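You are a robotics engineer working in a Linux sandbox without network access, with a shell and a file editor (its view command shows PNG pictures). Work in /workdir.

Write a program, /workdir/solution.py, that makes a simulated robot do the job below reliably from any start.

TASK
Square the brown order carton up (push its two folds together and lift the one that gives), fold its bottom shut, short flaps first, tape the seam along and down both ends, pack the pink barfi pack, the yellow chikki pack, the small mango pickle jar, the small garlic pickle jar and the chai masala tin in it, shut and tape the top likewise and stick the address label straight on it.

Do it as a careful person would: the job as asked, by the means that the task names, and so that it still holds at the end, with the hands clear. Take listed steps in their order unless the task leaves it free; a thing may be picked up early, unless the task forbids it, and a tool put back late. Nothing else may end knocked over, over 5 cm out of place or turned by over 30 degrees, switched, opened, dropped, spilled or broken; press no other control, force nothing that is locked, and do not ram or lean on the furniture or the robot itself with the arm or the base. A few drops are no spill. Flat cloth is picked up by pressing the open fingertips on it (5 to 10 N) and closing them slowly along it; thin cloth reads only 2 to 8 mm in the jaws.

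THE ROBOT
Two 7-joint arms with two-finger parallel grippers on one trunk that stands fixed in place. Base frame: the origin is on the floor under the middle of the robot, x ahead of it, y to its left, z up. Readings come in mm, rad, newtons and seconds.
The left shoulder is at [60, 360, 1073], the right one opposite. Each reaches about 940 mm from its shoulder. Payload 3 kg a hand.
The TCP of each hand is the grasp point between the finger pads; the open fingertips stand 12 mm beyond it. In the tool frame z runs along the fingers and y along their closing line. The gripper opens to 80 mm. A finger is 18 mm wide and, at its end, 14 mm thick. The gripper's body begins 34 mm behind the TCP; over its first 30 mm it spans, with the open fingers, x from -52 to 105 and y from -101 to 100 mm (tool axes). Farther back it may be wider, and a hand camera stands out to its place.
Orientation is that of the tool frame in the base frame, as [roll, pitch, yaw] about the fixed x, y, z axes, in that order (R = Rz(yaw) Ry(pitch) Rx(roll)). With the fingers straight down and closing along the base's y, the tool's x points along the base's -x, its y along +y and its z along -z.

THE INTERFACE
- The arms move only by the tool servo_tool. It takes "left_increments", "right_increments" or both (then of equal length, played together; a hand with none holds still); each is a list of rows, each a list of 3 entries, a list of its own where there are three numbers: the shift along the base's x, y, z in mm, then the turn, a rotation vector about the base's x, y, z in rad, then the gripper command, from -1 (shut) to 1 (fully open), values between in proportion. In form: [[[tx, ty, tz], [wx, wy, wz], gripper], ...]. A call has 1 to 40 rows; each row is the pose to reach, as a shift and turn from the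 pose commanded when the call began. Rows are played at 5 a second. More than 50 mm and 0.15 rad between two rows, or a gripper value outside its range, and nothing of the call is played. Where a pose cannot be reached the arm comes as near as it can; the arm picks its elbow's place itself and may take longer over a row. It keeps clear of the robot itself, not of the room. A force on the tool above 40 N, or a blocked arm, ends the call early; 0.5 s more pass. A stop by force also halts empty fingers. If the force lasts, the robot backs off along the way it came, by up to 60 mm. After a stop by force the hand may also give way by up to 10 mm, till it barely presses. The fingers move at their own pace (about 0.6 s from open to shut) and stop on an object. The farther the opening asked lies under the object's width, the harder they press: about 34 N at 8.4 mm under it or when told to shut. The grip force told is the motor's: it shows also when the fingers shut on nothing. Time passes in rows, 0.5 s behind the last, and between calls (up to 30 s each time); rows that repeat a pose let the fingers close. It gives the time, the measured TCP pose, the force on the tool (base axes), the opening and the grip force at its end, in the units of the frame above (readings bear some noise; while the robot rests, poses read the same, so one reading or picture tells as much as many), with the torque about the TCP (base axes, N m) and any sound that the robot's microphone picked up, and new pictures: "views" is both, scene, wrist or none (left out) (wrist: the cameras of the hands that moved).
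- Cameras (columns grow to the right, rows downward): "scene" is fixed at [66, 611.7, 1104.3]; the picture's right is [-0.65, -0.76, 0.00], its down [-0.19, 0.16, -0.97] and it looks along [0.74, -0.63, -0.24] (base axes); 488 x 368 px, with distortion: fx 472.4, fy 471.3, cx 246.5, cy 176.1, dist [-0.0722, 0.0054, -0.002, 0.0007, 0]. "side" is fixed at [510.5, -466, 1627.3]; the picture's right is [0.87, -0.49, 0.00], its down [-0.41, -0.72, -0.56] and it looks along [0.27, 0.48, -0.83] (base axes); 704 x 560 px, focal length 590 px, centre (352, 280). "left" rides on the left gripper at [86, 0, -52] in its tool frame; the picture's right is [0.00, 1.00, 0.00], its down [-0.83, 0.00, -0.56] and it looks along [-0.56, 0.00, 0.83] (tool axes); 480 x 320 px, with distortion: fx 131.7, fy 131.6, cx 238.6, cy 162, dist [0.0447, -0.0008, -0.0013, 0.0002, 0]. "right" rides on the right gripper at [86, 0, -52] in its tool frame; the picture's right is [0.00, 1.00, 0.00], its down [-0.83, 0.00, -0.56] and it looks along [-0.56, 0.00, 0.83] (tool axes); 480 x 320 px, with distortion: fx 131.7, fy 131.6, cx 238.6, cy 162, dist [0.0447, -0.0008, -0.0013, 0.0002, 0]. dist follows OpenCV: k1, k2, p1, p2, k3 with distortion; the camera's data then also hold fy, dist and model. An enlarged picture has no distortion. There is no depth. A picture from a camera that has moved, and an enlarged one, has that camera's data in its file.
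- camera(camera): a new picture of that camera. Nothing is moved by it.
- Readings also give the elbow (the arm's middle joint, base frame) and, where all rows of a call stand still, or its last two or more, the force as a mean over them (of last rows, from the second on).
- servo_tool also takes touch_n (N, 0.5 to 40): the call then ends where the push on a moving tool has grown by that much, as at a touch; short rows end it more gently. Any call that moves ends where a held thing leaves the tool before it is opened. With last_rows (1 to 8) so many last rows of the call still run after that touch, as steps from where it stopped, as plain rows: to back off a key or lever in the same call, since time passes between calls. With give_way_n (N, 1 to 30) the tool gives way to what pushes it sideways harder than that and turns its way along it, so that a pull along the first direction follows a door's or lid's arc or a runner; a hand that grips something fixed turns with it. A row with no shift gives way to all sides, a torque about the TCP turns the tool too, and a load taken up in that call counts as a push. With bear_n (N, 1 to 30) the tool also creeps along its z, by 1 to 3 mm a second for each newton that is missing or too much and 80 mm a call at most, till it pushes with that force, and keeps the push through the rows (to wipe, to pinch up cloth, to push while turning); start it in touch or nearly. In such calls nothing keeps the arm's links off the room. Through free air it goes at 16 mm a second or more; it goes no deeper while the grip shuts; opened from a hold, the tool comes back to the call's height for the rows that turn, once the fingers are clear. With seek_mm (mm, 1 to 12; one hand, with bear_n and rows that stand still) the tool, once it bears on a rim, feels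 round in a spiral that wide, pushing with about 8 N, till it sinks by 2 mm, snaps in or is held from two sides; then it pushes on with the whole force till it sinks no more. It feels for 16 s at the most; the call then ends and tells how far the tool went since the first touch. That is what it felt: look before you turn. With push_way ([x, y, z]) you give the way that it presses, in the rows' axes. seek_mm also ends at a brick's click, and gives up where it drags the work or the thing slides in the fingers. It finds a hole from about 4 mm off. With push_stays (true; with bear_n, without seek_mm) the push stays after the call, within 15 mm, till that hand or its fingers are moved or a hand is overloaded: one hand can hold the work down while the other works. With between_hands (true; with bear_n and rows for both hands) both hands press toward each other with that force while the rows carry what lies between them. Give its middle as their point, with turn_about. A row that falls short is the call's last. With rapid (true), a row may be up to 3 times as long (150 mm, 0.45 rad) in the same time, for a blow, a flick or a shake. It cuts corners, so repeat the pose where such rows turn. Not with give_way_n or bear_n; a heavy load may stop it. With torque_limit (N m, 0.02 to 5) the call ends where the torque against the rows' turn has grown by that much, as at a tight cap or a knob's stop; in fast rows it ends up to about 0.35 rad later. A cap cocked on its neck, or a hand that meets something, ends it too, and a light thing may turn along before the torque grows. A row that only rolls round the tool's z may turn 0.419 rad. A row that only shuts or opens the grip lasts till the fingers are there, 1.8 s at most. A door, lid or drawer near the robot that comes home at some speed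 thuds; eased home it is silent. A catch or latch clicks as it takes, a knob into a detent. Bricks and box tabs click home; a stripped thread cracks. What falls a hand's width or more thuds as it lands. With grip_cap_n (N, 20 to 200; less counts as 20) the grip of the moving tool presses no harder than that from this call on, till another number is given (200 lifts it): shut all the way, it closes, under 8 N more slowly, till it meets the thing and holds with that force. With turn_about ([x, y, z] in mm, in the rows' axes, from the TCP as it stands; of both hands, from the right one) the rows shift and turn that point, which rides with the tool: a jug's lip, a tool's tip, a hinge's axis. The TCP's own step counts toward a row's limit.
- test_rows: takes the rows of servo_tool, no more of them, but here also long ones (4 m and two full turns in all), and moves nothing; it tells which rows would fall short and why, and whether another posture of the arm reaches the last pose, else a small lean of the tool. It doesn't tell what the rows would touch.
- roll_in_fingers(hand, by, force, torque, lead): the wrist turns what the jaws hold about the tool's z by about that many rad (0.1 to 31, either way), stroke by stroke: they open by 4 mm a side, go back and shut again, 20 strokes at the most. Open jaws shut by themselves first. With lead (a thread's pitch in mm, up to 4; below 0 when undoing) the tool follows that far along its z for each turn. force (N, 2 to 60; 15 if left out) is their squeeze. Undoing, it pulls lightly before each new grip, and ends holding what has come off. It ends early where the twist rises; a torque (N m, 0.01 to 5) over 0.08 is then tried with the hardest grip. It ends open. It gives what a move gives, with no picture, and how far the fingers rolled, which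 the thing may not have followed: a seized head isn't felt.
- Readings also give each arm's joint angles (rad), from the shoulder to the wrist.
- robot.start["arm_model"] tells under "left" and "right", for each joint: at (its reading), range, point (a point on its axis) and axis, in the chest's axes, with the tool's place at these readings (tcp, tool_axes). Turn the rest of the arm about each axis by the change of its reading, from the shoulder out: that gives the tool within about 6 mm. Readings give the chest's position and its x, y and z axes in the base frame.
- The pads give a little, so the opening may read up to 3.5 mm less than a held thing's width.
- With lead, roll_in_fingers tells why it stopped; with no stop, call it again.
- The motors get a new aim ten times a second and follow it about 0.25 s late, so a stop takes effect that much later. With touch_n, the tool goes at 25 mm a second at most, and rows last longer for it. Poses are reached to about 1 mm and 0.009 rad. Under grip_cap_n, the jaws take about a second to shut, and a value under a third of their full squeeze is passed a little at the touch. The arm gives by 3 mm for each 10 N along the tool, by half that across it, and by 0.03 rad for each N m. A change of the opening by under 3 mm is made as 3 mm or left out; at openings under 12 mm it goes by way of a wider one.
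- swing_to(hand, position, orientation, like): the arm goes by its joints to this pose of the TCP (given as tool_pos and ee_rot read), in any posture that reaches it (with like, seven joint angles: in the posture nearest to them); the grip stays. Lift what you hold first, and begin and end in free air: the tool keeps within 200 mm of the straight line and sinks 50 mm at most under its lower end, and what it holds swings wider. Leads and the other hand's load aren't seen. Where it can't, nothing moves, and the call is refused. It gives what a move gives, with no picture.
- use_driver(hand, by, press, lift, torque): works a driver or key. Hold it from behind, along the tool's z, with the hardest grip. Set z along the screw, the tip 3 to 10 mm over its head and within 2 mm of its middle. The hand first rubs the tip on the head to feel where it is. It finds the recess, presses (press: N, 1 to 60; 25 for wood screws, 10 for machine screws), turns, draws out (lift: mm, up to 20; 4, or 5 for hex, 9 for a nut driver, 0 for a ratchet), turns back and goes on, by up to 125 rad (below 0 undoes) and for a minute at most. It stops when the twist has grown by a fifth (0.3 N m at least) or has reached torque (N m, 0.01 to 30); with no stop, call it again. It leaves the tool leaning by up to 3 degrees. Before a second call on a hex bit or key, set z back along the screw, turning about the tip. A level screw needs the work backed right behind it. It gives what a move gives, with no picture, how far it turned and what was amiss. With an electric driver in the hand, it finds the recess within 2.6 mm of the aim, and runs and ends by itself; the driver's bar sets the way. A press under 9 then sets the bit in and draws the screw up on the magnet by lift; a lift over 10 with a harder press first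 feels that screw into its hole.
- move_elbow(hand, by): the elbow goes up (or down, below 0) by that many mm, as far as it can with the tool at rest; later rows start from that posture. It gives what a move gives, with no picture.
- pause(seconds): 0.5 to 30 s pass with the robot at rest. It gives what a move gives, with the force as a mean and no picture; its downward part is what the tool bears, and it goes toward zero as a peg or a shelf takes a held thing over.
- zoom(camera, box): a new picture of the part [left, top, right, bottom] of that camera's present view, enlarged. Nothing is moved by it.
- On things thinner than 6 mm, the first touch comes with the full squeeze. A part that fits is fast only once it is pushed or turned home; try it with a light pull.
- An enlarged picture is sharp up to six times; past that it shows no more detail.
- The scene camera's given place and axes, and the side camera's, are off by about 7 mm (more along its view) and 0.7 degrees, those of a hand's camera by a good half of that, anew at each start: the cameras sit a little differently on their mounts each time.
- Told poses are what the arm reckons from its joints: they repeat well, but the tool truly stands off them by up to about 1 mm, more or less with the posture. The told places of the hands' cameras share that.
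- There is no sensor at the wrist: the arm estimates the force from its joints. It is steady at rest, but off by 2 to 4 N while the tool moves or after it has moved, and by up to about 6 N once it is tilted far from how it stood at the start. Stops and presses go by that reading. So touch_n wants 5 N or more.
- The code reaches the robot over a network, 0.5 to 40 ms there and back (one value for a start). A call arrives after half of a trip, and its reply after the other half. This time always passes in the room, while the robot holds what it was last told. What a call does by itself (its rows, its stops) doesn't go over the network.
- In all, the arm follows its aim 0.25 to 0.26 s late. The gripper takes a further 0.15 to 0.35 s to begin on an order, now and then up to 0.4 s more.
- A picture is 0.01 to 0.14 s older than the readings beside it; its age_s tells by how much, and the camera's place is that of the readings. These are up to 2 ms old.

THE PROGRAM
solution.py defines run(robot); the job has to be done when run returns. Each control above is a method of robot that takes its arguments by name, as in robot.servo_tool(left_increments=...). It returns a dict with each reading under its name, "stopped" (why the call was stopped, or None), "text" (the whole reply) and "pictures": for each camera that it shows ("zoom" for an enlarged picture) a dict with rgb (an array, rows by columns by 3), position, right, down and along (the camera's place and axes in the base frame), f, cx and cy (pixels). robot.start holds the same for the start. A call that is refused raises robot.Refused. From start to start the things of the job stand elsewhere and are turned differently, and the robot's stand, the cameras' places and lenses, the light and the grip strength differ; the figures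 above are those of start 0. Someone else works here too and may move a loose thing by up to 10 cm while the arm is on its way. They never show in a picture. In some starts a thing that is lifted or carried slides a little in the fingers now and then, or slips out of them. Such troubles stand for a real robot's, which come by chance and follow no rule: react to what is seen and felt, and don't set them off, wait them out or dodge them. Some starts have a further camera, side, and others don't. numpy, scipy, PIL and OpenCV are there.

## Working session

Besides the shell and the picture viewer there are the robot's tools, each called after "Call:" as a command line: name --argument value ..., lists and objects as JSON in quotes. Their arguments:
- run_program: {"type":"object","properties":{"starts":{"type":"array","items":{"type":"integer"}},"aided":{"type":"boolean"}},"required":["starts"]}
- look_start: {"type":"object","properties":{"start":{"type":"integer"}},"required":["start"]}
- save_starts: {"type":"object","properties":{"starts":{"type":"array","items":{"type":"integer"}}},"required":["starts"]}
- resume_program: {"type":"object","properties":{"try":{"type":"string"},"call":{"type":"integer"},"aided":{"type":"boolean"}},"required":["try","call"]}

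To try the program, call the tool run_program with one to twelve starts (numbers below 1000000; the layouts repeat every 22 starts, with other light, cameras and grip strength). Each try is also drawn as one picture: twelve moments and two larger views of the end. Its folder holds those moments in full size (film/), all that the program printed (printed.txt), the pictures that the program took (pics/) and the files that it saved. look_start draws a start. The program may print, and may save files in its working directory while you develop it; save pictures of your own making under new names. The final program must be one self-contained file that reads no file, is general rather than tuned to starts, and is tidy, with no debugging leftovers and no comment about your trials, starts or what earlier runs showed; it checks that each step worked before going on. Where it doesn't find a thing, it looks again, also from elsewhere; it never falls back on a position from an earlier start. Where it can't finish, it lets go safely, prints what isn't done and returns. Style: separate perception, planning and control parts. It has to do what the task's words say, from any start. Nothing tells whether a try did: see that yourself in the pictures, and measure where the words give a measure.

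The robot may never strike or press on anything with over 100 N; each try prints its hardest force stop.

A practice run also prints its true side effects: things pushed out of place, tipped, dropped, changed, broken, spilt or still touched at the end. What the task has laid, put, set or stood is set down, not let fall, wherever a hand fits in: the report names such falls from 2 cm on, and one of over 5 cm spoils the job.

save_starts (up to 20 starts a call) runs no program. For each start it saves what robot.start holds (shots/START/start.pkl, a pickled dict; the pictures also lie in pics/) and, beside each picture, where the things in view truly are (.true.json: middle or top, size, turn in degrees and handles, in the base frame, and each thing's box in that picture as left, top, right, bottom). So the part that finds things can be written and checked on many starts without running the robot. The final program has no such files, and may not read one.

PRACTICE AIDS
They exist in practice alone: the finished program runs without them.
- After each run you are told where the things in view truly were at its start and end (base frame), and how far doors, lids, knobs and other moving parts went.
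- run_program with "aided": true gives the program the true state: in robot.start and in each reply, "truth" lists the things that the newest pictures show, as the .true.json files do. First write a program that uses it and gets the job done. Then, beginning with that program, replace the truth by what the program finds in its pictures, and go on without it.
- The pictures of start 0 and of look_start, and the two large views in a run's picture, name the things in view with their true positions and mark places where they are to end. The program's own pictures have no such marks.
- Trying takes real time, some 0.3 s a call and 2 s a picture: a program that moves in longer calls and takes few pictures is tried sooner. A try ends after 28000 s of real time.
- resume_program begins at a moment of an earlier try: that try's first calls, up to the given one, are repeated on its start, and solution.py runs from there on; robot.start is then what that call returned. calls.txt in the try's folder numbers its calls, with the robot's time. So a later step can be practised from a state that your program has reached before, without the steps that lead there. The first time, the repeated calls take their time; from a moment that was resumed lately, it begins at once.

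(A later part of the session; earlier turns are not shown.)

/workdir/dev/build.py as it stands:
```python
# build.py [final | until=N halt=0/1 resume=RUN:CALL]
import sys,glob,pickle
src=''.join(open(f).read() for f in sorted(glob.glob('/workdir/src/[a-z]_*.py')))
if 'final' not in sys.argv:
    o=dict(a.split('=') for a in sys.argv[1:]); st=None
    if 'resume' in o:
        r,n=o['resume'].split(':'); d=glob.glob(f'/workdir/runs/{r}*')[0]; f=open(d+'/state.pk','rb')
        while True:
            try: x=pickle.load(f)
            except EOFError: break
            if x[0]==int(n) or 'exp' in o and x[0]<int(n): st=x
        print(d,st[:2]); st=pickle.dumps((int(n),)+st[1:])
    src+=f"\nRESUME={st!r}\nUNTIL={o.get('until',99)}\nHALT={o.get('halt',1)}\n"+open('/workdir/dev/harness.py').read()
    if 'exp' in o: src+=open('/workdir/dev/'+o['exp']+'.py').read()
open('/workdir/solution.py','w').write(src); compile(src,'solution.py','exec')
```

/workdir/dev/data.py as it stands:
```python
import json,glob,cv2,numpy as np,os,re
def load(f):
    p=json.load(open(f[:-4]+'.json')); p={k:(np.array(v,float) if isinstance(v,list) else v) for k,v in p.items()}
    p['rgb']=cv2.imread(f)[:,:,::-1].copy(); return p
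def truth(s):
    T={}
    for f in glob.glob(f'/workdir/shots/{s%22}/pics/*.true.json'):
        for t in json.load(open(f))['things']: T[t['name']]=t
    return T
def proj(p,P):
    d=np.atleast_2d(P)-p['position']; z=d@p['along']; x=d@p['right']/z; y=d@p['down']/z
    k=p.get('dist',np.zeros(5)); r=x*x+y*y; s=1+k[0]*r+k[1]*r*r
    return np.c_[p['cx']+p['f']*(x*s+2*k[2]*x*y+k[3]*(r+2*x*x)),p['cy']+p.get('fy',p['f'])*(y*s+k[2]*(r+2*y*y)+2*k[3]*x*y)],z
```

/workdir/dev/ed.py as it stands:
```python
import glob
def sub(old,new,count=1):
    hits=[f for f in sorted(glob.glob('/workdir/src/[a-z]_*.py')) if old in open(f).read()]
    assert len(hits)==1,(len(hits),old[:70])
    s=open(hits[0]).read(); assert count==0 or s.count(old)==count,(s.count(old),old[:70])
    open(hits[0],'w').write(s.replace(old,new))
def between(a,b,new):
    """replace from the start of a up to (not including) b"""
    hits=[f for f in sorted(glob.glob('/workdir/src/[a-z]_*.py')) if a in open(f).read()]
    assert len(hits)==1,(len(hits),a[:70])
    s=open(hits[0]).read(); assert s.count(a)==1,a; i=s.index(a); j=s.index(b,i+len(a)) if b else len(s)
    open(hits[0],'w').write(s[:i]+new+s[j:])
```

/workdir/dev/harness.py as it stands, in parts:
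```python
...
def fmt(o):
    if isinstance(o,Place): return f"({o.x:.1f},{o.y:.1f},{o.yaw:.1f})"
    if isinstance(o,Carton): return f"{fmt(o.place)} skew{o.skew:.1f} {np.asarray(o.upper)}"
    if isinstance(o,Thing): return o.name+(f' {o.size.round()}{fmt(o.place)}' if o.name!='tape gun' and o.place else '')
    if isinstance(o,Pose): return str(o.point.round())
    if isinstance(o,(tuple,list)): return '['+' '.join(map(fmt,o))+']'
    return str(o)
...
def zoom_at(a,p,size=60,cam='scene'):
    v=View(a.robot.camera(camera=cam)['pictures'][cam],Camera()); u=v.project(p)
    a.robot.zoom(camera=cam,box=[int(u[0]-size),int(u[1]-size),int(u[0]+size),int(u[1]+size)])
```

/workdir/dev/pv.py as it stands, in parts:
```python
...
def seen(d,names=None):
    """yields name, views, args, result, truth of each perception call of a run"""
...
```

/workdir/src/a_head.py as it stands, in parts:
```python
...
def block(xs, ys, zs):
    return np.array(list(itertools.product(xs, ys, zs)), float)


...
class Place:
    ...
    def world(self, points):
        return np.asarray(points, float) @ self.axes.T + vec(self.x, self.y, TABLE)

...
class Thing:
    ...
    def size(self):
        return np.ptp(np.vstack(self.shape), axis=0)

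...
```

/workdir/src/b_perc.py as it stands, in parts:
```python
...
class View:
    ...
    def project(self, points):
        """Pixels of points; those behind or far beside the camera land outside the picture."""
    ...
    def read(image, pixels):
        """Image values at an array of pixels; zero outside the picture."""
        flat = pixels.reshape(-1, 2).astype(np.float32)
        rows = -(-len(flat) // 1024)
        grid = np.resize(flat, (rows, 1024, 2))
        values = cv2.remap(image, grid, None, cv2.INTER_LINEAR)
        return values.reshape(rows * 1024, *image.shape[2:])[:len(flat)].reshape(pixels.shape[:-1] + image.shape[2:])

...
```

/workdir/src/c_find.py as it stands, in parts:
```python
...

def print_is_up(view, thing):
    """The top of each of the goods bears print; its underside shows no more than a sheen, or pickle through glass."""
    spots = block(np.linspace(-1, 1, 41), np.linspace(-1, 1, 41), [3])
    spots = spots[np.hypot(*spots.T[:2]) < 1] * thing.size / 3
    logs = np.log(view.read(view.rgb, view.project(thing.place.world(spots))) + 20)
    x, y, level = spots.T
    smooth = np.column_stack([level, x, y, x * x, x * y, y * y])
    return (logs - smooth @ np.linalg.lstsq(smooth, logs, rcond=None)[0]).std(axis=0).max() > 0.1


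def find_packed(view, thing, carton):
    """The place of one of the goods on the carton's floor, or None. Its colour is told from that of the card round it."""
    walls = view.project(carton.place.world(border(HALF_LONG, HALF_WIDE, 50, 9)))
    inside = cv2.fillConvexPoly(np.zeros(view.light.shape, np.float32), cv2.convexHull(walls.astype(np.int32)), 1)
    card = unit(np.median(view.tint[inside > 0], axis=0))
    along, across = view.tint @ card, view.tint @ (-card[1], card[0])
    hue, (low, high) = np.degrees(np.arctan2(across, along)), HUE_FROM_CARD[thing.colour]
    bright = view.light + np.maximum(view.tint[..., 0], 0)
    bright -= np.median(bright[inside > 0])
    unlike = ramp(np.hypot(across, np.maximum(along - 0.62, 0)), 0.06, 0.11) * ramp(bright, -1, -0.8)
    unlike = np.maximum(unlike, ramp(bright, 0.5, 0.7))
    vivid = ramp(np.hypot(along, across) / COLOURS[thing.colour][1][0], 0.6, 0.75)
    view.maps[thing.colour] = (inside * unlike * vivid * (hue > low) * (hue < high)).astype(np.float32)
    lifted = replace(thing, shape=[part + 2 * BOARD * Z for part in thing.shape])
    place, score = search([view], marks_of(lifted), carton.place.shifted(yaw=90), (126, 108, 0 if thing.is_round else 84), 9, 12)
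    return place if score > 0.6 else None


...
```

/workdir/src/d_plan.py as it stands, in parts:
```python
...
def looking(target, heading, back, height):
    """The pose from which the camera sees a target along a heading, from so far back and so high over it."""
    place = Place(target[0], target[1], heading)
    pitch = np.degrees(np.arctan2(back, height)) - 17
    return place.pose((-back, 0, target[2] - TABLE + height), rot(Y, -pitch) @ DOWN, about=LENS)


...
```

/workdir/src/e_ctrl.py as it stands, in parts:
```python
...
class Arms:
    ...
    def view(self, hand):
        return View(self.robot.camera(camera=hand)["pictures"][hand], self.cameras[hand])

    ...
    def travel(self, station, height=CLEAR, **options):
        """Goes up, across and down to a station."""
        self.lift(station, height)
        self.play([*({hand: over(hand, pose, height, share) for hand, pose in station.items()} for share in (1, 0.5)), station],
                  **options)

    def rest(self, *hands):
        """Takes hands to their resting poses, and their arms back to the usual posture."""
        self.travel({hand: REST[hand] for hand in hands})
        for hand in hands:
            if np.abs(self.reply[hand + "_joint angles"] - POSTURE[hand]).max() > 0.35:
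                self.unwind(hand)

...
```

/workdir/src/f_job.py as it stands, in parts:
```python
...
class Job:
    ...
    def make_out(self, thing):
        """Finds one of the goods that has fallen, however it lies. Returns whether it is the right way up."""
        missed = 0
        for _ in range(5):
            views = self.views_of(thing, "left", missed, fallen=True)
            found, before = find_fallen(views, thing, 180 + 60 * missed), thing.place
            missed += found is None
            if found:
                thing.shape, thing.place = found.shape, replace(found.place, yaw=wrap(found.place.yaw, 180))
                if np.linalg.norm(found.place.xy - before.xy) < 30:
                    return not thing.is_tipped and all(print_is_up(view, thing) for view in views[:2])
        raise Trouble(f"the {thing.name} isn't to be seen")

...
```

View /tmp/a.png

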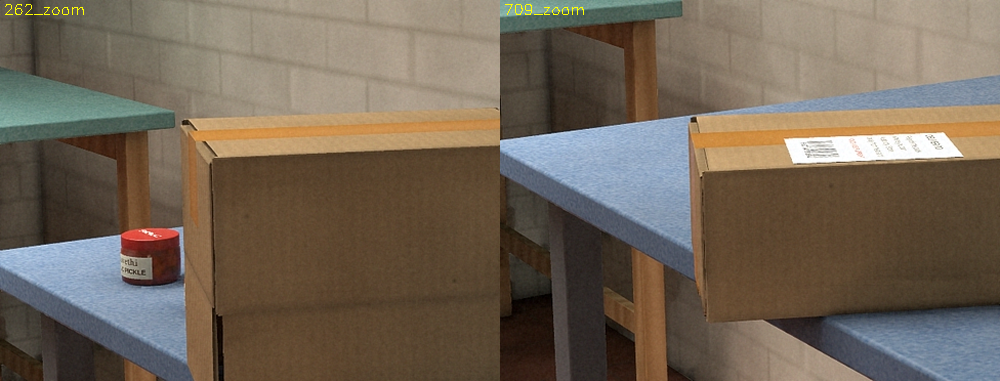

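```bash
cd /workdir/dev; awk '/== 17/,/== 18/' ../runs/121_start72/log.txt | tail -22 | cut -c1-170; cat pv.py; cat > z2.py <<'E'
from pv import *
def score(view, thing):
    spots = block(np.linspace(-1, 1, 41), np.linspace(-1, 1, 41), [3])
    spots = spots[np.hypot(*spots.T[:2]) < 1] * thing.size / 3
    logs = np.log(view.read(view.rgb, view.project(thing.place.world(spots))) + 20)
    x, y, level = spots.T
    smooth = np.column_stack([level, x, y, x * x, x * y, y * y])
    return (logs - smooth @ np.linalg.lstsq(smooth, logs, rcond=None)[0]).std(axis=0).max()
import sys,glob
ims=[]
for d in sorted(sum((glob.glob('/workdir/runs/'+p+'*') for p in sys.argv[1:]),[])):
    for name,views,a,r,T in seen(d,['find_fallen']):
        if r: 
            print(d[-12:],[v.call for v in views],fmt(r),[round(score(v,r),3) for v in views])
            row=[]
            for v in views:
                u=v.project(r.place.world((0,0,r.size[2]))).astype(int); im=np.pad(v.rgb,((50,50),(50,50),(0,0)))
                u=np.clip(u,0,(479,319)); row.append(cv2.resize(im[u[1]:u[1]+100,u[0]:u[0]+100].astype(np.uint8),(200,200)))
            ims.append(np.hstack(row))
while len(ims)%2: ims.append(ims[0]*0)
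cv2.imwrite('/tmp/a.png',np.vstack([np.hstack(ims[i:i+2]) for i in range(0,len(ims),2)])[...,::-1])
E
python3 z2.py 121_start63
```

```text
#522 t1202 tape_near_end>feel r[394.4  66.6 902.5] F[-0.2  0.3 -1.5] w21.8 M[-0.09, 0.25, -0.18] 
#523 t1204 tape_near_end>feel r[398.9  65.7 902.8] F[-0.2  0.9 -2.4] w21.8 M[-0.09, 0.23, -0.14] 
#524 t1205 tape_near_end>feel r[399.7  64.6 902.2] F[-1.4  1.7 -2.4] w21.8 M[-0.12, 0.32, -0.14] heard: rip
#525 t1206 tape_near_end>feel r[399.9  64.9 902.8] F[-3.2  2.2 -2.6] w21.8 M[-0.01, 0.43, -0.18] 
#526 t1207 tape_near_end>feel r[400.3  65.  902.4] F[-4.7  2.7 -1.9] w21.8 M[0.09, 0.47, -0.14] 
#527 t1209 lay>roll r[401.9  64.3 868.7] F[-4.9  1.1 -0.3] w21.8 M[0.01, 0.57, 0.04] heard: rip
#528 t1213 cut_tape>roll r[432.5  50.3 921.8] F[-5.4  2.1 -4.2] w22.4 M[0.34, 0.81, -0.23] 
#529 t1215 cut_tape>roll r[451.3  41.2 940.6] F[-6.3  2.2 -3.2] w22.4 M[0.38, 0.81, -0.17] 
#530 t1216 cut_tape>roll r[465.6  35.5 951.8] F[-4.9  2.9 -3. ] w22.4 M[0.37, 0.78, -0.22] heard: snap
#531 t1219 tape_near_end>roll r[397.8  65.9 936.7] F[ 1.5 -0.6 -2.6] w22.4 M[0.03, 0.16, 0.1] heard: rip
#532 t1222 tape>release_seam l[801.9 172.1 940.2] F[-2.4 -1.1  0.4] w80.0 
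#533 t1224 release_seam>lift l[802.1 172.2 940.7] F[-2.2 -1.   0.7] w80.0 
#534 t1227 g>tape r[ 499.    20.2 1097.7] F[-0.3 -0.8 -2.6] w22.4 M[-0.07, 0.38, -0.15] heard: snap
#535 t1230 tape>put_back r[ 649.3 -400.6 1100.7] F[-0.7  0.9 -4.6] w21.8 M[-0.3, 0.15, 0.06] 
#536 t1235 put_back>set_down r[ 810.7 -529.7  789.9] F[ 0.4  1.  -4. ] w21.8 M[-0.34, 0.24, 0.1] 
#537 t1237 set_down>release r[ 811.5 -530.2  769.4] F[ 0.8  0.4 -0.5] w21.8 M[-0.45, -0.36, 0.12] 
#538 t1239 release>grip r[ 810.6 -529.6  767.7] F[ 1.6  1.1 -0.1] w51.9 g0.0 
#539 t1240 put_back>set_down r[ 810.4 -529.8  836.8] F[0.3 1.7 0.1] w51.9 
#540 t1243 travel>lift l[ 772.4  172.2 1060.4] F[-3.1  0.   0.9] w80.0 r[ 790.6 -530.2 1060.7] F[0.1 1.2 0. ] w51.9 
#541 t1246 look>travel l[ 634.1   69.7 1055.7] F[-1.5 -1.2  1.7] w80.0 r[ 685.9 -186.4 1055.8] F[0.8 0.4 0.5] w51.9 
  find_carton  -> (667.9,-59.5,-24.7) skew88.9 [ 99.4  88.4  92.  106.8] |  | pics [542, 543] 0.5s
== 18 put the tape gun back #543 t1246
from data import *
import time,pickle
RESUME=None; UNTIL=99; HALT=1
exec(''.join(open(f).read() for f in sorted(glob.glob('/workdir/src/[a-z]_*.py'))))
_h=open('/workdir/dev/harness.py').read(); exec(_h[:_h.index('def LOG')]+_h[_h.index('def tcarton'):_h.index('def watch')])
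np.set_printoptions(precision=1,suppress=True,linewidth=200)
def draw(view,parts,inside='card',outside='table',k=2,reach=3,spacing=9):
    im=cv2.resize(view.rgb[:,:,::-1].astype(np.uint8),None,fx=k,fy=k,interpolation=cv2.INTER_CUBIC)
    w,px,n=outline(view,parts,spacing)
    if len(px):
        o,f=find_edges(view,px,n,inside,outside,reach)
        for p,nn,oo,ff in zip(px,n,o,f):
            q=((p+.5)*k-.5); cv2.circle(im,tuple(int(x*16) for x in q),16,(0,255,0) if ff else (0,0,255),-1,cv2.LINE_AA,4)
            if ff: cv2.line(im,tuple(int(x*16) for x in q),tuple(int(x*16) for x in q+nn*oo*k*5),(255,255,255),1,cv2.LINE_AA,4)
    return im
def sheet(ims,cols):
    H=max(i.shape[0] for i in ims); W=max(i.shape[1] for i in ims)
    ims=[np.pad(i,((0,H-i.shape[0]),(0,W-i.shape[1]),(0,0))) for i in ims]; ims+=[np.zeros((H,W,3),np.uint8)]*(-len(ims)%cols)
    cv2.imwrite('/tmp/a.png',np.vstack([np.hstack(ims[i:i+cols]) for i in range(0,len(ims),cols)]))
def loadall(f):
    o=[]
    if not os.path.exists(f): return o
    with open(f,'rb') as h:
        while True:
            try: o.append(pickle.load(h))
            except EOFError: return o
def seen(d,names=None):
    """yields name, views, args, result, truth of each perception call of a run"""
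    calls=[int(l.split()[0]) for l in open(d+'/calls.txt') if l.split()[-1] in('camera','zoom')]
    files=sorted((f for f in glob.glob(d+'/pics/*.png') if not f.split('/')[-1].startswith('000')),key=lambda f:int(f.split('/')[-1].split('_')[0]))
    F=dict(zip(calls[::-1],files[::-1]))
    for name,cams,a,r,T in loadall(d+'/seen.pk'):
        if names and name not in names: continue
        views=[]; C={}
        for call,mount,cast in cams:
            f=F[call]; h=f.split('_')[-1][:-4]
            if h not in C: C[h]=Camera(); C[h].mount=mount; C[h].cast=cast
            v=View(load(f),C[h]); v.call=call; views.append(v)
        yield name,views,thaw(a,{}),thaw(r,{}),T
/121_start63 [324, 327, 330] garlic pickle jar [54. 54. 43.](684.6,349.6,0.0) [np.float64(0.121), np.float64(0.284), np.float64(0.218)]
/121_start63 [392, 395, 398] barfi pack [100.  55.  36.](840.3,391.8,-31.3) [np.float64(0.094), np.float64(0.164), np.float64(0.577)]
/121_start63 [425, 428, 431] barfi pack [100.  55.  36.](906.4,386.7,-30.1) [np.float64(0.218), np.float64(0.109), np.float64(0.0)]
/121_start63 [434, 437, 440] barfi pack [100.  55.  36.](906.8,386.4,-30.1) [np.float64(0.114), np.float64(0.15), np.float64(0.0)]
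/121_start63 [517, 520, 523] chikki pack [90. 50. 30.](884.2,164.4,4.1) [np.float64(0.125), np.float64(0.162), np.float64(0.0)]
```

View /tmp/a.png

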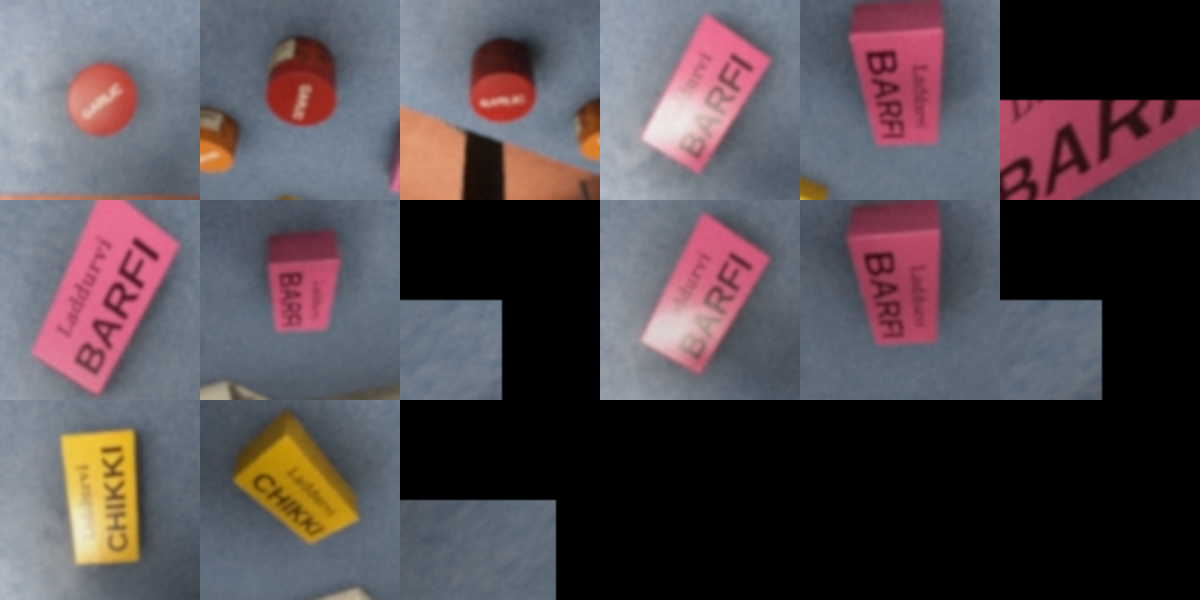

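```bash
cd /workdir/dev; head -c 700 x13.py; echo ----; head -c 700 x14.py; echo; sed -i 's/        if r: $/        if r and not r.is_tipped:/; s/round(score(v,r),3) for v in views/float(round(score(v,r),3)) for v in views[:2]/; s/for v in views:$/for v in views[:2]:/; s/(200,200)/(120,120)/; s/len(ims)%2/len(ims)%6/; s/i:i+2\]) for i in range(0,len(ims),2)/i:i+6]) for i in range(0,len(ims),6)/' z2.py; python3 z2.py 07 08 09 10 11 12 2>&1 | awk '{print NR,$1,$5,$(NF-1),$NF}' | paste - - | tail -40
```

```text
CP=(670.4,-50.8,-21.1); XF=-130.5
def experiment(j):
    a=j.arms; c=j.carton; c.place=Place(*CP); c.upper[:]=90
    a.aim['right']=replace(a.pose('right'),width=0); a.aim['left']=replace(a.pose('left'),width=80)
    x=XF
    for k in np.linspace(0,2,9)[1:]:
        j.roll((x+2+3*k,-49-2*k,168-18*k)); p=a.pose('right'); LOG('   k',k,c.place.local(p.point+p.axes@vec(*ROLLER)))
        if 'snap' in a.reply['text']: break
    zoom_at(a,c.place.world((-120,0,50)),40)
    j.roll((-165, -41, 140), (-175, -35, 145), step=10)
    zoom_at(a,c.place.world((-120,0,50)),40)
----
CP=(665.4,-52.9,-23.4); XF=-130.5; LOWS=(-30,-36,-40,-43,-46,-49,-52)
def experiment(j):
    a=j.arms; c=j.carton; c.place=Place(*CP); c.upper[:]=90
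    a.aim['right']=replace(a.pose('right'),width=0); a.aim['left']=replace(a.pose('left'),width=80)
    x=XF
    j.roll((x+2,-12,168))
    for low in LOWS:
        j.roll((x+2,low,168)); LOG('   low',low)
        if 'snap' in a.reply['text']: break
    zoom_at(a,c.place.world((-120,0,50)),40)
    a.robot.camera(camera='right')
    zoom_at(a,c.place.world((-120,0,50)),90)

21 /098_start27 chai [0.014, 0.009]	22 /098_start27 chai [0.014, 0.011]
23 /098_start27 chai [0.013, 0.011]	24 /098_start27 chai [0.016, 0.013]
25 /098_start27 chai [0.014, 0.01]	26 /098_start27 chai [0.016, 0.01]
27 /098_start27 chai [0.015, 0.012]	28 /098_start27 chai [0.017, 0.011]
29 /098_start27 chai [0.015, 0.011]	30 /098_start27 chai [0.016, 0.009]
31 /098_start27 chai [0.016, 0.012]	32 /098_start27 chai [0.015, 0.012]
33 /098_start27 chai [0.016, 0.012]	34 /098_start27 chai [0.015, 0.009]
35 /098_start27 chai [0.017, 0.01]	36 /098_start27 chai [0.016, 0.01]
37 /098_start27 chai [0.015, 0.01]	38 /098_start27 chai [0.016, 0.012]
39 /098_start27 chai [0.015, 0.011]	40 /098_start27 chai [0.014, 0.011]
41 /098_start27 chai [0.014, 0.01]	42 /098_start27 chai [0.013, 0.011]
43 /098_start27 chai [0.015, 0.011]	44 /098_start27 chai [0.016, 0.011]
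45 /098_start27 chai [0.015, 0.011]	46 /098_start27 chai [0.015, 0.01]
47 /098_start27 chai [0.015, 0.011]	48 /098_start27 chai [0.017, 0.011]
49 /098_start27 chai [0.014, 0.011]	50 /098_start27 chai [0.016, 0.011]
51 /098_start27 chai [0.014, 0.01]	52 /098_start27 chai [0.016, 0.011]
53 /098_start27 chai [0.017, 0.009]	54 /098_start27 chai [0.016, 0.011]
55 /098_start27 chai [0.016, 0.011]	56 /098_start27 chai [0.017, 0.011]
57 /098_start27 chai [0.017, 0.012]	58 /098_start27 chai [0.016, 0.01]
59 /098_start27 chai [0.015, 0.011]	60 /098_start27 chai [0.014, 0.011]
61 /098_start27 chai [0.015, 0.011]	62 /098_start27 chai [0.017, 0.01]
63 /098_start27 chai [0.014, 0.011]	64 /098_start27 chai [0.017, 0.011]
65 /098_start27 chai [0.017, 0.011]	66 /098_start27 chai [0.015, 0.011]
67 /098_start27 chai [0.017, 0.011]	68 /098_start27 chai [0.017, 0.012]
69 /099_start27 chai [0.01, 0.011]	70 /099_start27 chai [0.014, 0.012]
71 /101_start27 chai [0.013, 0.01]	72 /101_start27 chai [0.22, 0.272]
73 /102_start27 chai [0.011, 0.01]	74 /102_start27 chai [0.22, 0.275]
75 /102_start27 mango [0.033, 0.064]	76 /102_start27 mango [0.104, 0.072]
77 /102_start27 barfi [0.007, 0.007]	78 /102_start27 barfi [0.008, 0.011]
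79 /102_start27 chikki [0.01, 0.012]	80 /102_start27 chikki [0.014, 0.016]
81 /105_start27 barfi [0.007, 0.008]	82 /105_start27 barfi [0.008, 0.011]
83 /105_start27 barfi [0.106, 0.165]	84 /105_start27 chikki [0.014, 0.015]
85 /105_start27 chikki [0.013, 0.018]	86 /105_start27 chikki [0.114, 0.172]
87 /105_start27 garlic [0.044, 0.045]	88 /106_start35 chikki [0.164, 0.194]
89 /106_start35 chikki [0.161, 0.177]	90 /106_start37 barfi [0.112, 0.246]
91 /106_start38 barfi [0.171, 0.209]	92 /111_start34 chikki [0.333, 0.255]
93 /111_start34 chikki [0.222, 0.28]	94 /111_start52 barfi [0.152, 0.305]
95 /121_start63 garlic [0.121, 0.284]	96 /121_start63 barfi [0.094, 0.164]
97 /121_start63 barfi [0.218, 0.109]	98 /121_start63 barfi [0.114, 0.15]
99 /121_start63 chikki [0.125, 0.162]	
```

View /tmp/a.png

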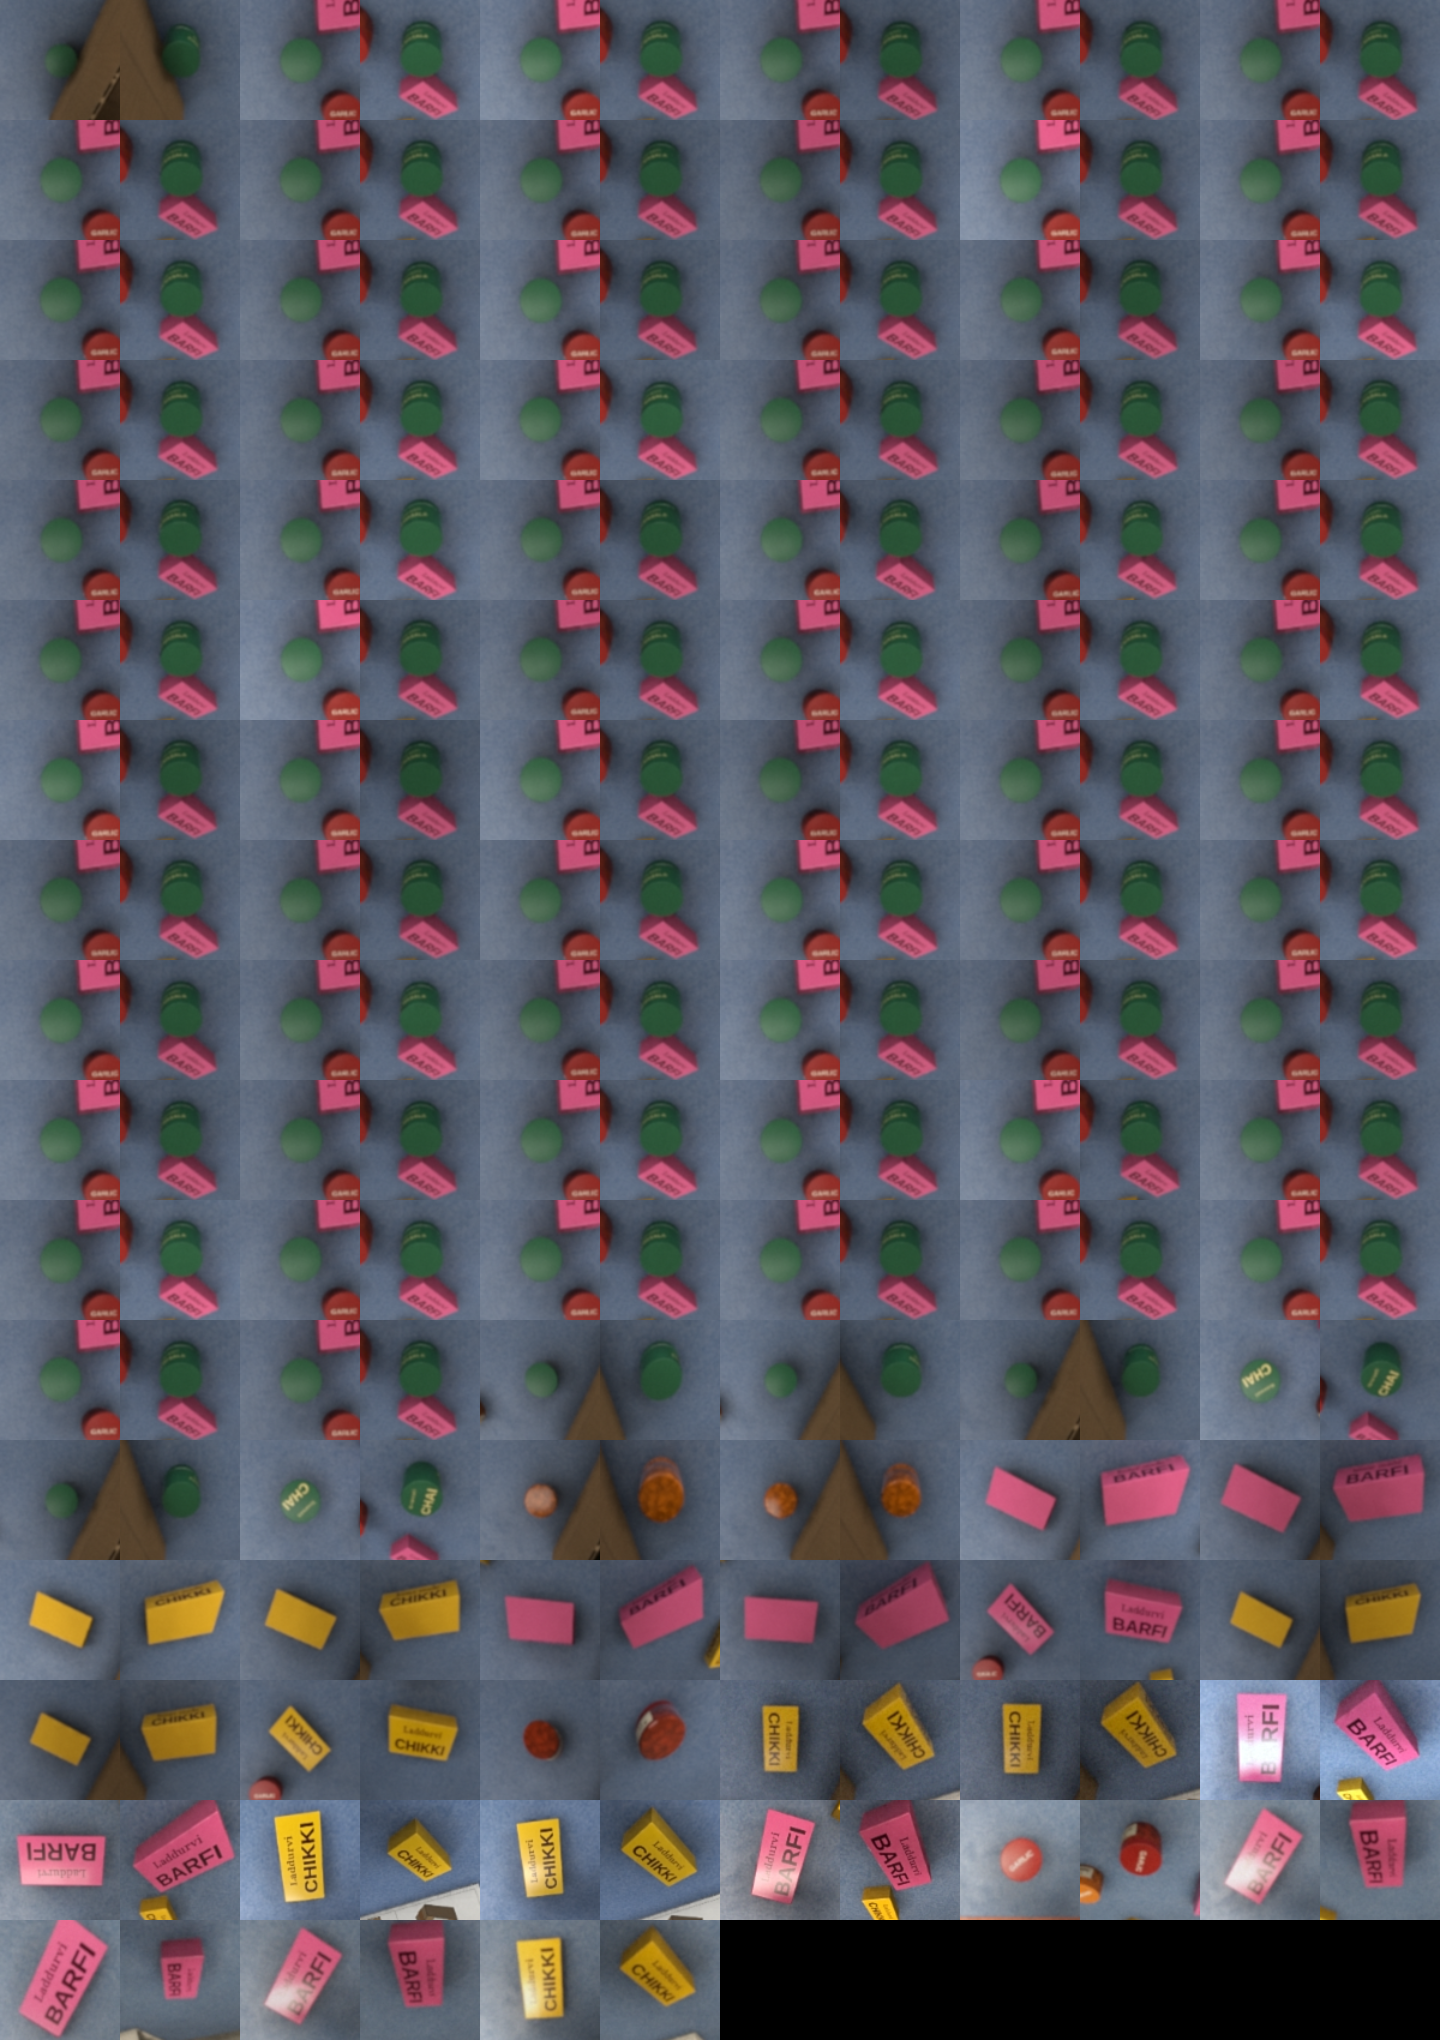

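```bash
cd /workdir/dev; python3 - <<'E'
from ed import *
between("def print_is_up(view, thing):","def find_packed(",'''def print_is_up(views, thing):
    """The top of each of the goods bears print; its underside shows no more than a sheen, or pickle through glass."""
    spots = block(np.linspace(-1, 1, 41), np.linspace(-1, 1, 41), [3])
    spots = spots[np.hypot(*spots.T[:2]) < 1] * thing.size / 3
    logs = np.hstack([np.log(view.read(view.rgb, view.project(thing.place.world(spots))) + 20) for view in views])
    x, y, level = spots.T
    smooth = np.column_stack([level, x, y, x * x, x * y, y * y])
    detail = (logs - smooth @ np.linalg.lstsq(smooth, logs, rcond=None)[0]).std(axis=0).reshape(-1, 3)
    return detail.max(axis=1).mean() > (0.11 if thing.is_round else 0.06)


''')
sub("all(print_is_up(view, thing) for view in views[:2])","print_is_up(views[:2], thing)")
E
cat > x15.py <<'E'

def experiment(j):
    a=j.arms; c=j.carton
    a.rest('right')
    for back,h in ((170,60),(140,110)):
        p=looking(c.place.world((-123,0,55)),c.place.yaw-25,back,h)
        a.travel({'left':p},hold=2); a.robot.camera(camera='left')
    zoom_at(a,c.place.world((-120,0,50)),40)
E
python3 build.py resume=121_start72:543 exp=x15; python3 - <<'E'
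from pv import *
for d in ['102_start27','121_start63']:
    print([(r.name[:5],bool(print_is_up(v[:2],r))) for n,v,a,r,T in seen('/workdir/runs/'+d,['find_fallen']) if r and not r.is_tipped])
E
```

```text
/workdir/runs/121_start72 (543, 18)
[('chai ', False), ('chai ', True), ('mango', False), ('mango', False), ('barfi', False), ('barfi', False), ('chikk', False), ('chikk', False)]
[('garli', True), ('barfi', True), ('barfi', True), ('barfi', True), ('chikk', True)]
```

Call:
resume_program --try "121_start72" --call 543

```text
start 72: the program ran to its end; ended at 1260 s after 11 calls; force stops 0; side effects: none; picture: runs/122_start72/film.png
truly, at the start (base frame, mm): pink barfi pack middle [851.0, 333.0, 758.0], turned 16.0 degrees; brown order carton inside top [646.0, 14.0, 828.0], turned -86.0 degrees; yellow chikki pack middle [905.0, 219.0, 755.0], turned -11.0 degrees; small mango pickle jar middle [677.0, 187.0, 761.0], turned -97.0 degrees; small garlic pickle jar middle [681.0, 325.0, 761.0], turned -88.0 degrees; chai masala tin middle [791.0, 222.0, 761.0], turned -109.0 degrees; address label middle [912.0, -354.0, 815.0], turned -88.0 degrees; brown order carton back bottom flap middle [608.0, -158.0, 752.0], turned to 0.0 degrees (shut 90.0, open 0.0); brown order carton right bottom flap middle [615.0, -193.0, 745.0], turned to -0.0 degrees (shut 90.0, open 0.0); brown order carton back wall middle [702.0, -152.0, 752.0], turned to 178.0 degrees (shut 90.0, open 0.0); brown order carton right wall middle [704.0, -187.0, 745.0], turned to 2.0 degrees (shut 90.0, open 0.0); brown order carton left bottom flap middle [598.0, 46.0, 749.0], turned to 0.0 degrees (shut 90.0, open 0.0); brown order carton front bottom flap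 middle [597.0, 11.0, 742.0], turned to 0.0 degrees (shut 90.0, open 0.0); brown order carton left wall middle [688.0, 52.0, 749.0], turned to 2.0 degrees (shut 90.0, open 0.0); brown order carton back top flap middle [796.0, -146.0, 752.0], turned to 0.0 degrees (shut 90.0, open 0.0); brown order carton right top flap middle [794.0, -181.0, 745.0], turned to -0.0 degrees (shut 90.0, open 0.0)
truly, at the end (base frame, mm): brown order carton middle [634.0, -139.0, 792.0], turned 156.0 degrees; pink barfi pack middle [764.0, -70.0, 765.0], turned -114.0 degrees; brown order carton inside top [669.0, -60.0, 748.0], turned 156.0 degrees; yellow chikki pack middle [681.0, -33.0, 758.0], turned -115.0 degrees; small mango pickle jar middle [650.0, -104.0, 765.0], turned 148.0 degrees; small garlic pickle jar middle [597.0, 5.0, 769.0], turned 161.0 degrees; chai masala tin middle [573.0, -51.0, 768.0], turned -43.0 degrees; address label middle [912.0, -354.0, 815.0], turned -88.0 degrees; brown order carton right top flap middle [597.0, -27.0, 839.0], turned to 90.0 degrees (shut 90.0, open 0.0); brown order carton right wall middle [557.0, -10.0, 792.0], turned to 89.6 degrees (shut 90.0, open 0.0); brown order carton back top flap middle [686.0, -20.0, 843.0], turned to 90.3 degrees (shut 90.0, open 0.0); brown order carton front top flap middle [651.0, -100.0, 843.0], turned to 90.2 degrees (shut 90.0, open 0.0); brown order carton right bottom flap middle [597.0, -27.0, 745.0], turned to 89.8 degrees (shut 90.0, open 0.0); brown order carton back wall middle [704.0, 20.0, 792.0], turned to 90.4 degrees (shut 90.0, open 0.0); brown order carton back bottom flap middle [686.0, -20.0, 742.0], turned to 90.0 degrees (shut 90.0, open 0.0); brown order carton front bottom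 flap middle [651.0, -100.0, 742.0], turned to 90.0 degrees (shut 90.0, open 0.0)
truly, parts that move: brown order carton back bottom flap turns from 90 (shut) to 0 (open) degrees: 0 at the start, 0 to 90.3 on the way, 90 at the end; brown order carton right bottom flap turns from 90 (shut) to 0 (open) degrees: -0 at the start, -0 to 116.2 on the way, 89.8 at the end; brown order carton back wall turns from 90 (shut) to 0 (open) degrees: 178 at the start, 47.4 to 178 on the way, 90.4 at the end; brown order carton right wall turns from 90 (shut) to 0 (open) degrees: 2 at the start, 2 to 132.6 on the way, 89.6 at the end; brown order carton left bottom flap turns from 90 (shut) to 0 (open) degrees: 0 at the start, 0 to 117 on the way, 89.8 at the end; brown order carton front bottom flap turns from 90 (shut) to 0 (open) degrees: 0 at the start, 0 to 90.3 on the way, 90 at the end; brown order carton left wall turns from 90 (shut) to 0 (open) degrees: 2 at the start, 2 to 132.6 on the way, 89.6 at the end; brown order carton back top flap turns from 90 (shut) to 0 (open) degrees: 0 at the start, -0.1 to 90.3 on the way, 90.3 at the end
```

```bash
cd /workdir/dev; cat ../runs/122_start72/log.txt | cut -c1-200; python3 mont.py 122_start72 2 700
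```

```text
#544 t1248 travel>lift r[ 685.7 -186.4 1060.4] F[ 0.5  0.5 -0.7] w51.9 
#545 t1250 rest>travel r[ 519.2 -380.1 1080.1] F[ 0.5  1.7 -0.7] w51.9 
#546 t1252 rest>unwind l[ 634.3   69.8 1055.1] F[-1.2 -1.1  0.9] w80.0 r[ 520.4 -380.4 1079.2] F[0.2 1.1 0.7] w51.9 
#547 t1252 travel>lift l[ 634.2   69.6 1059.9] F[-2.  -0.9  0.3] w80.0 
#548 t1256 experiment>travel l[506.   50.8 893.1] F[-3.4 -1.8  4.4] w80.0 
#550 t1258 travel>lift l[ 506.3   50.7 1060.2] F[-3.2 -1.2  1.6] w80.0 
#551 t1260 experiment>travel l[530.   21.5 911. ] F[-2.  -1.1  2.1] w80.0 
== end #554 t1260
/workdir/runs/122_start72 5
```

View /tmp/a.png

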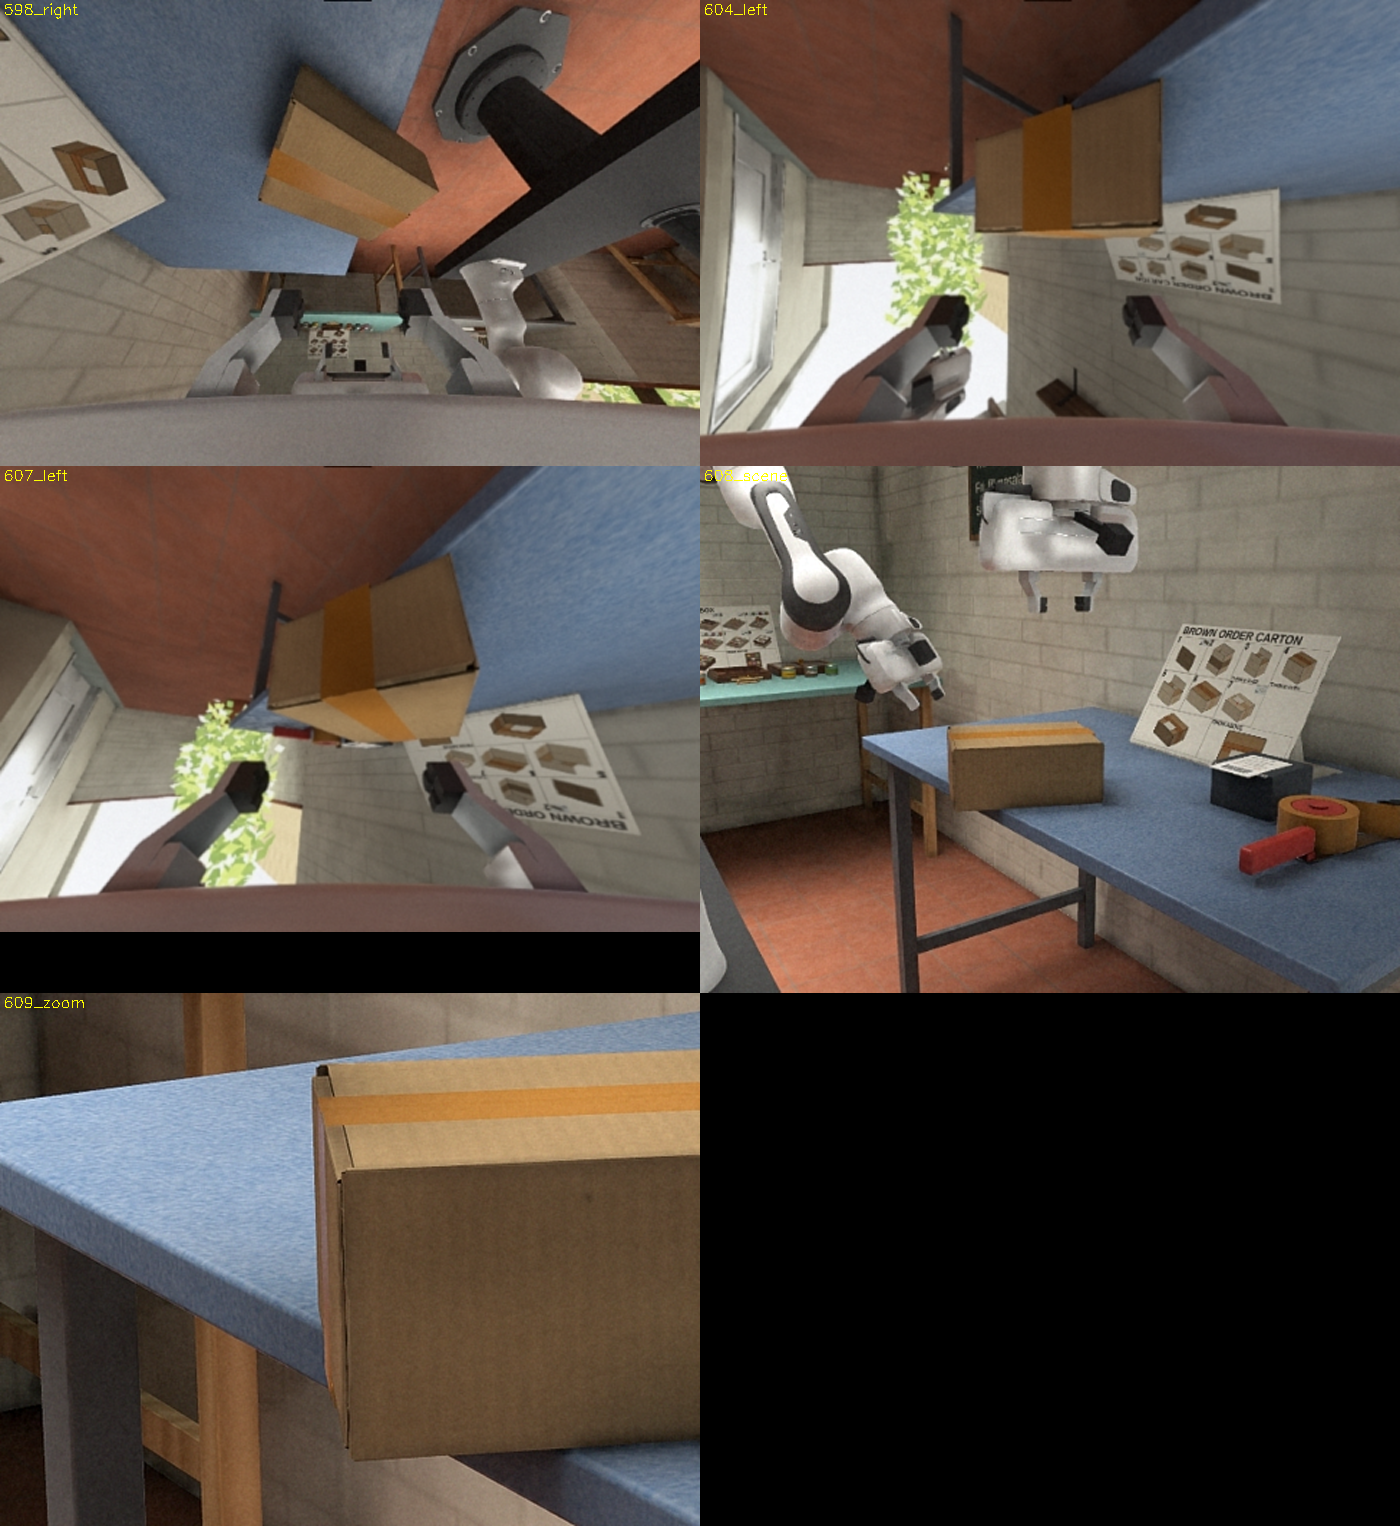

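```bash
cd /workdir/dev; python3 build.py halt=0
```

```text
(no output)
```

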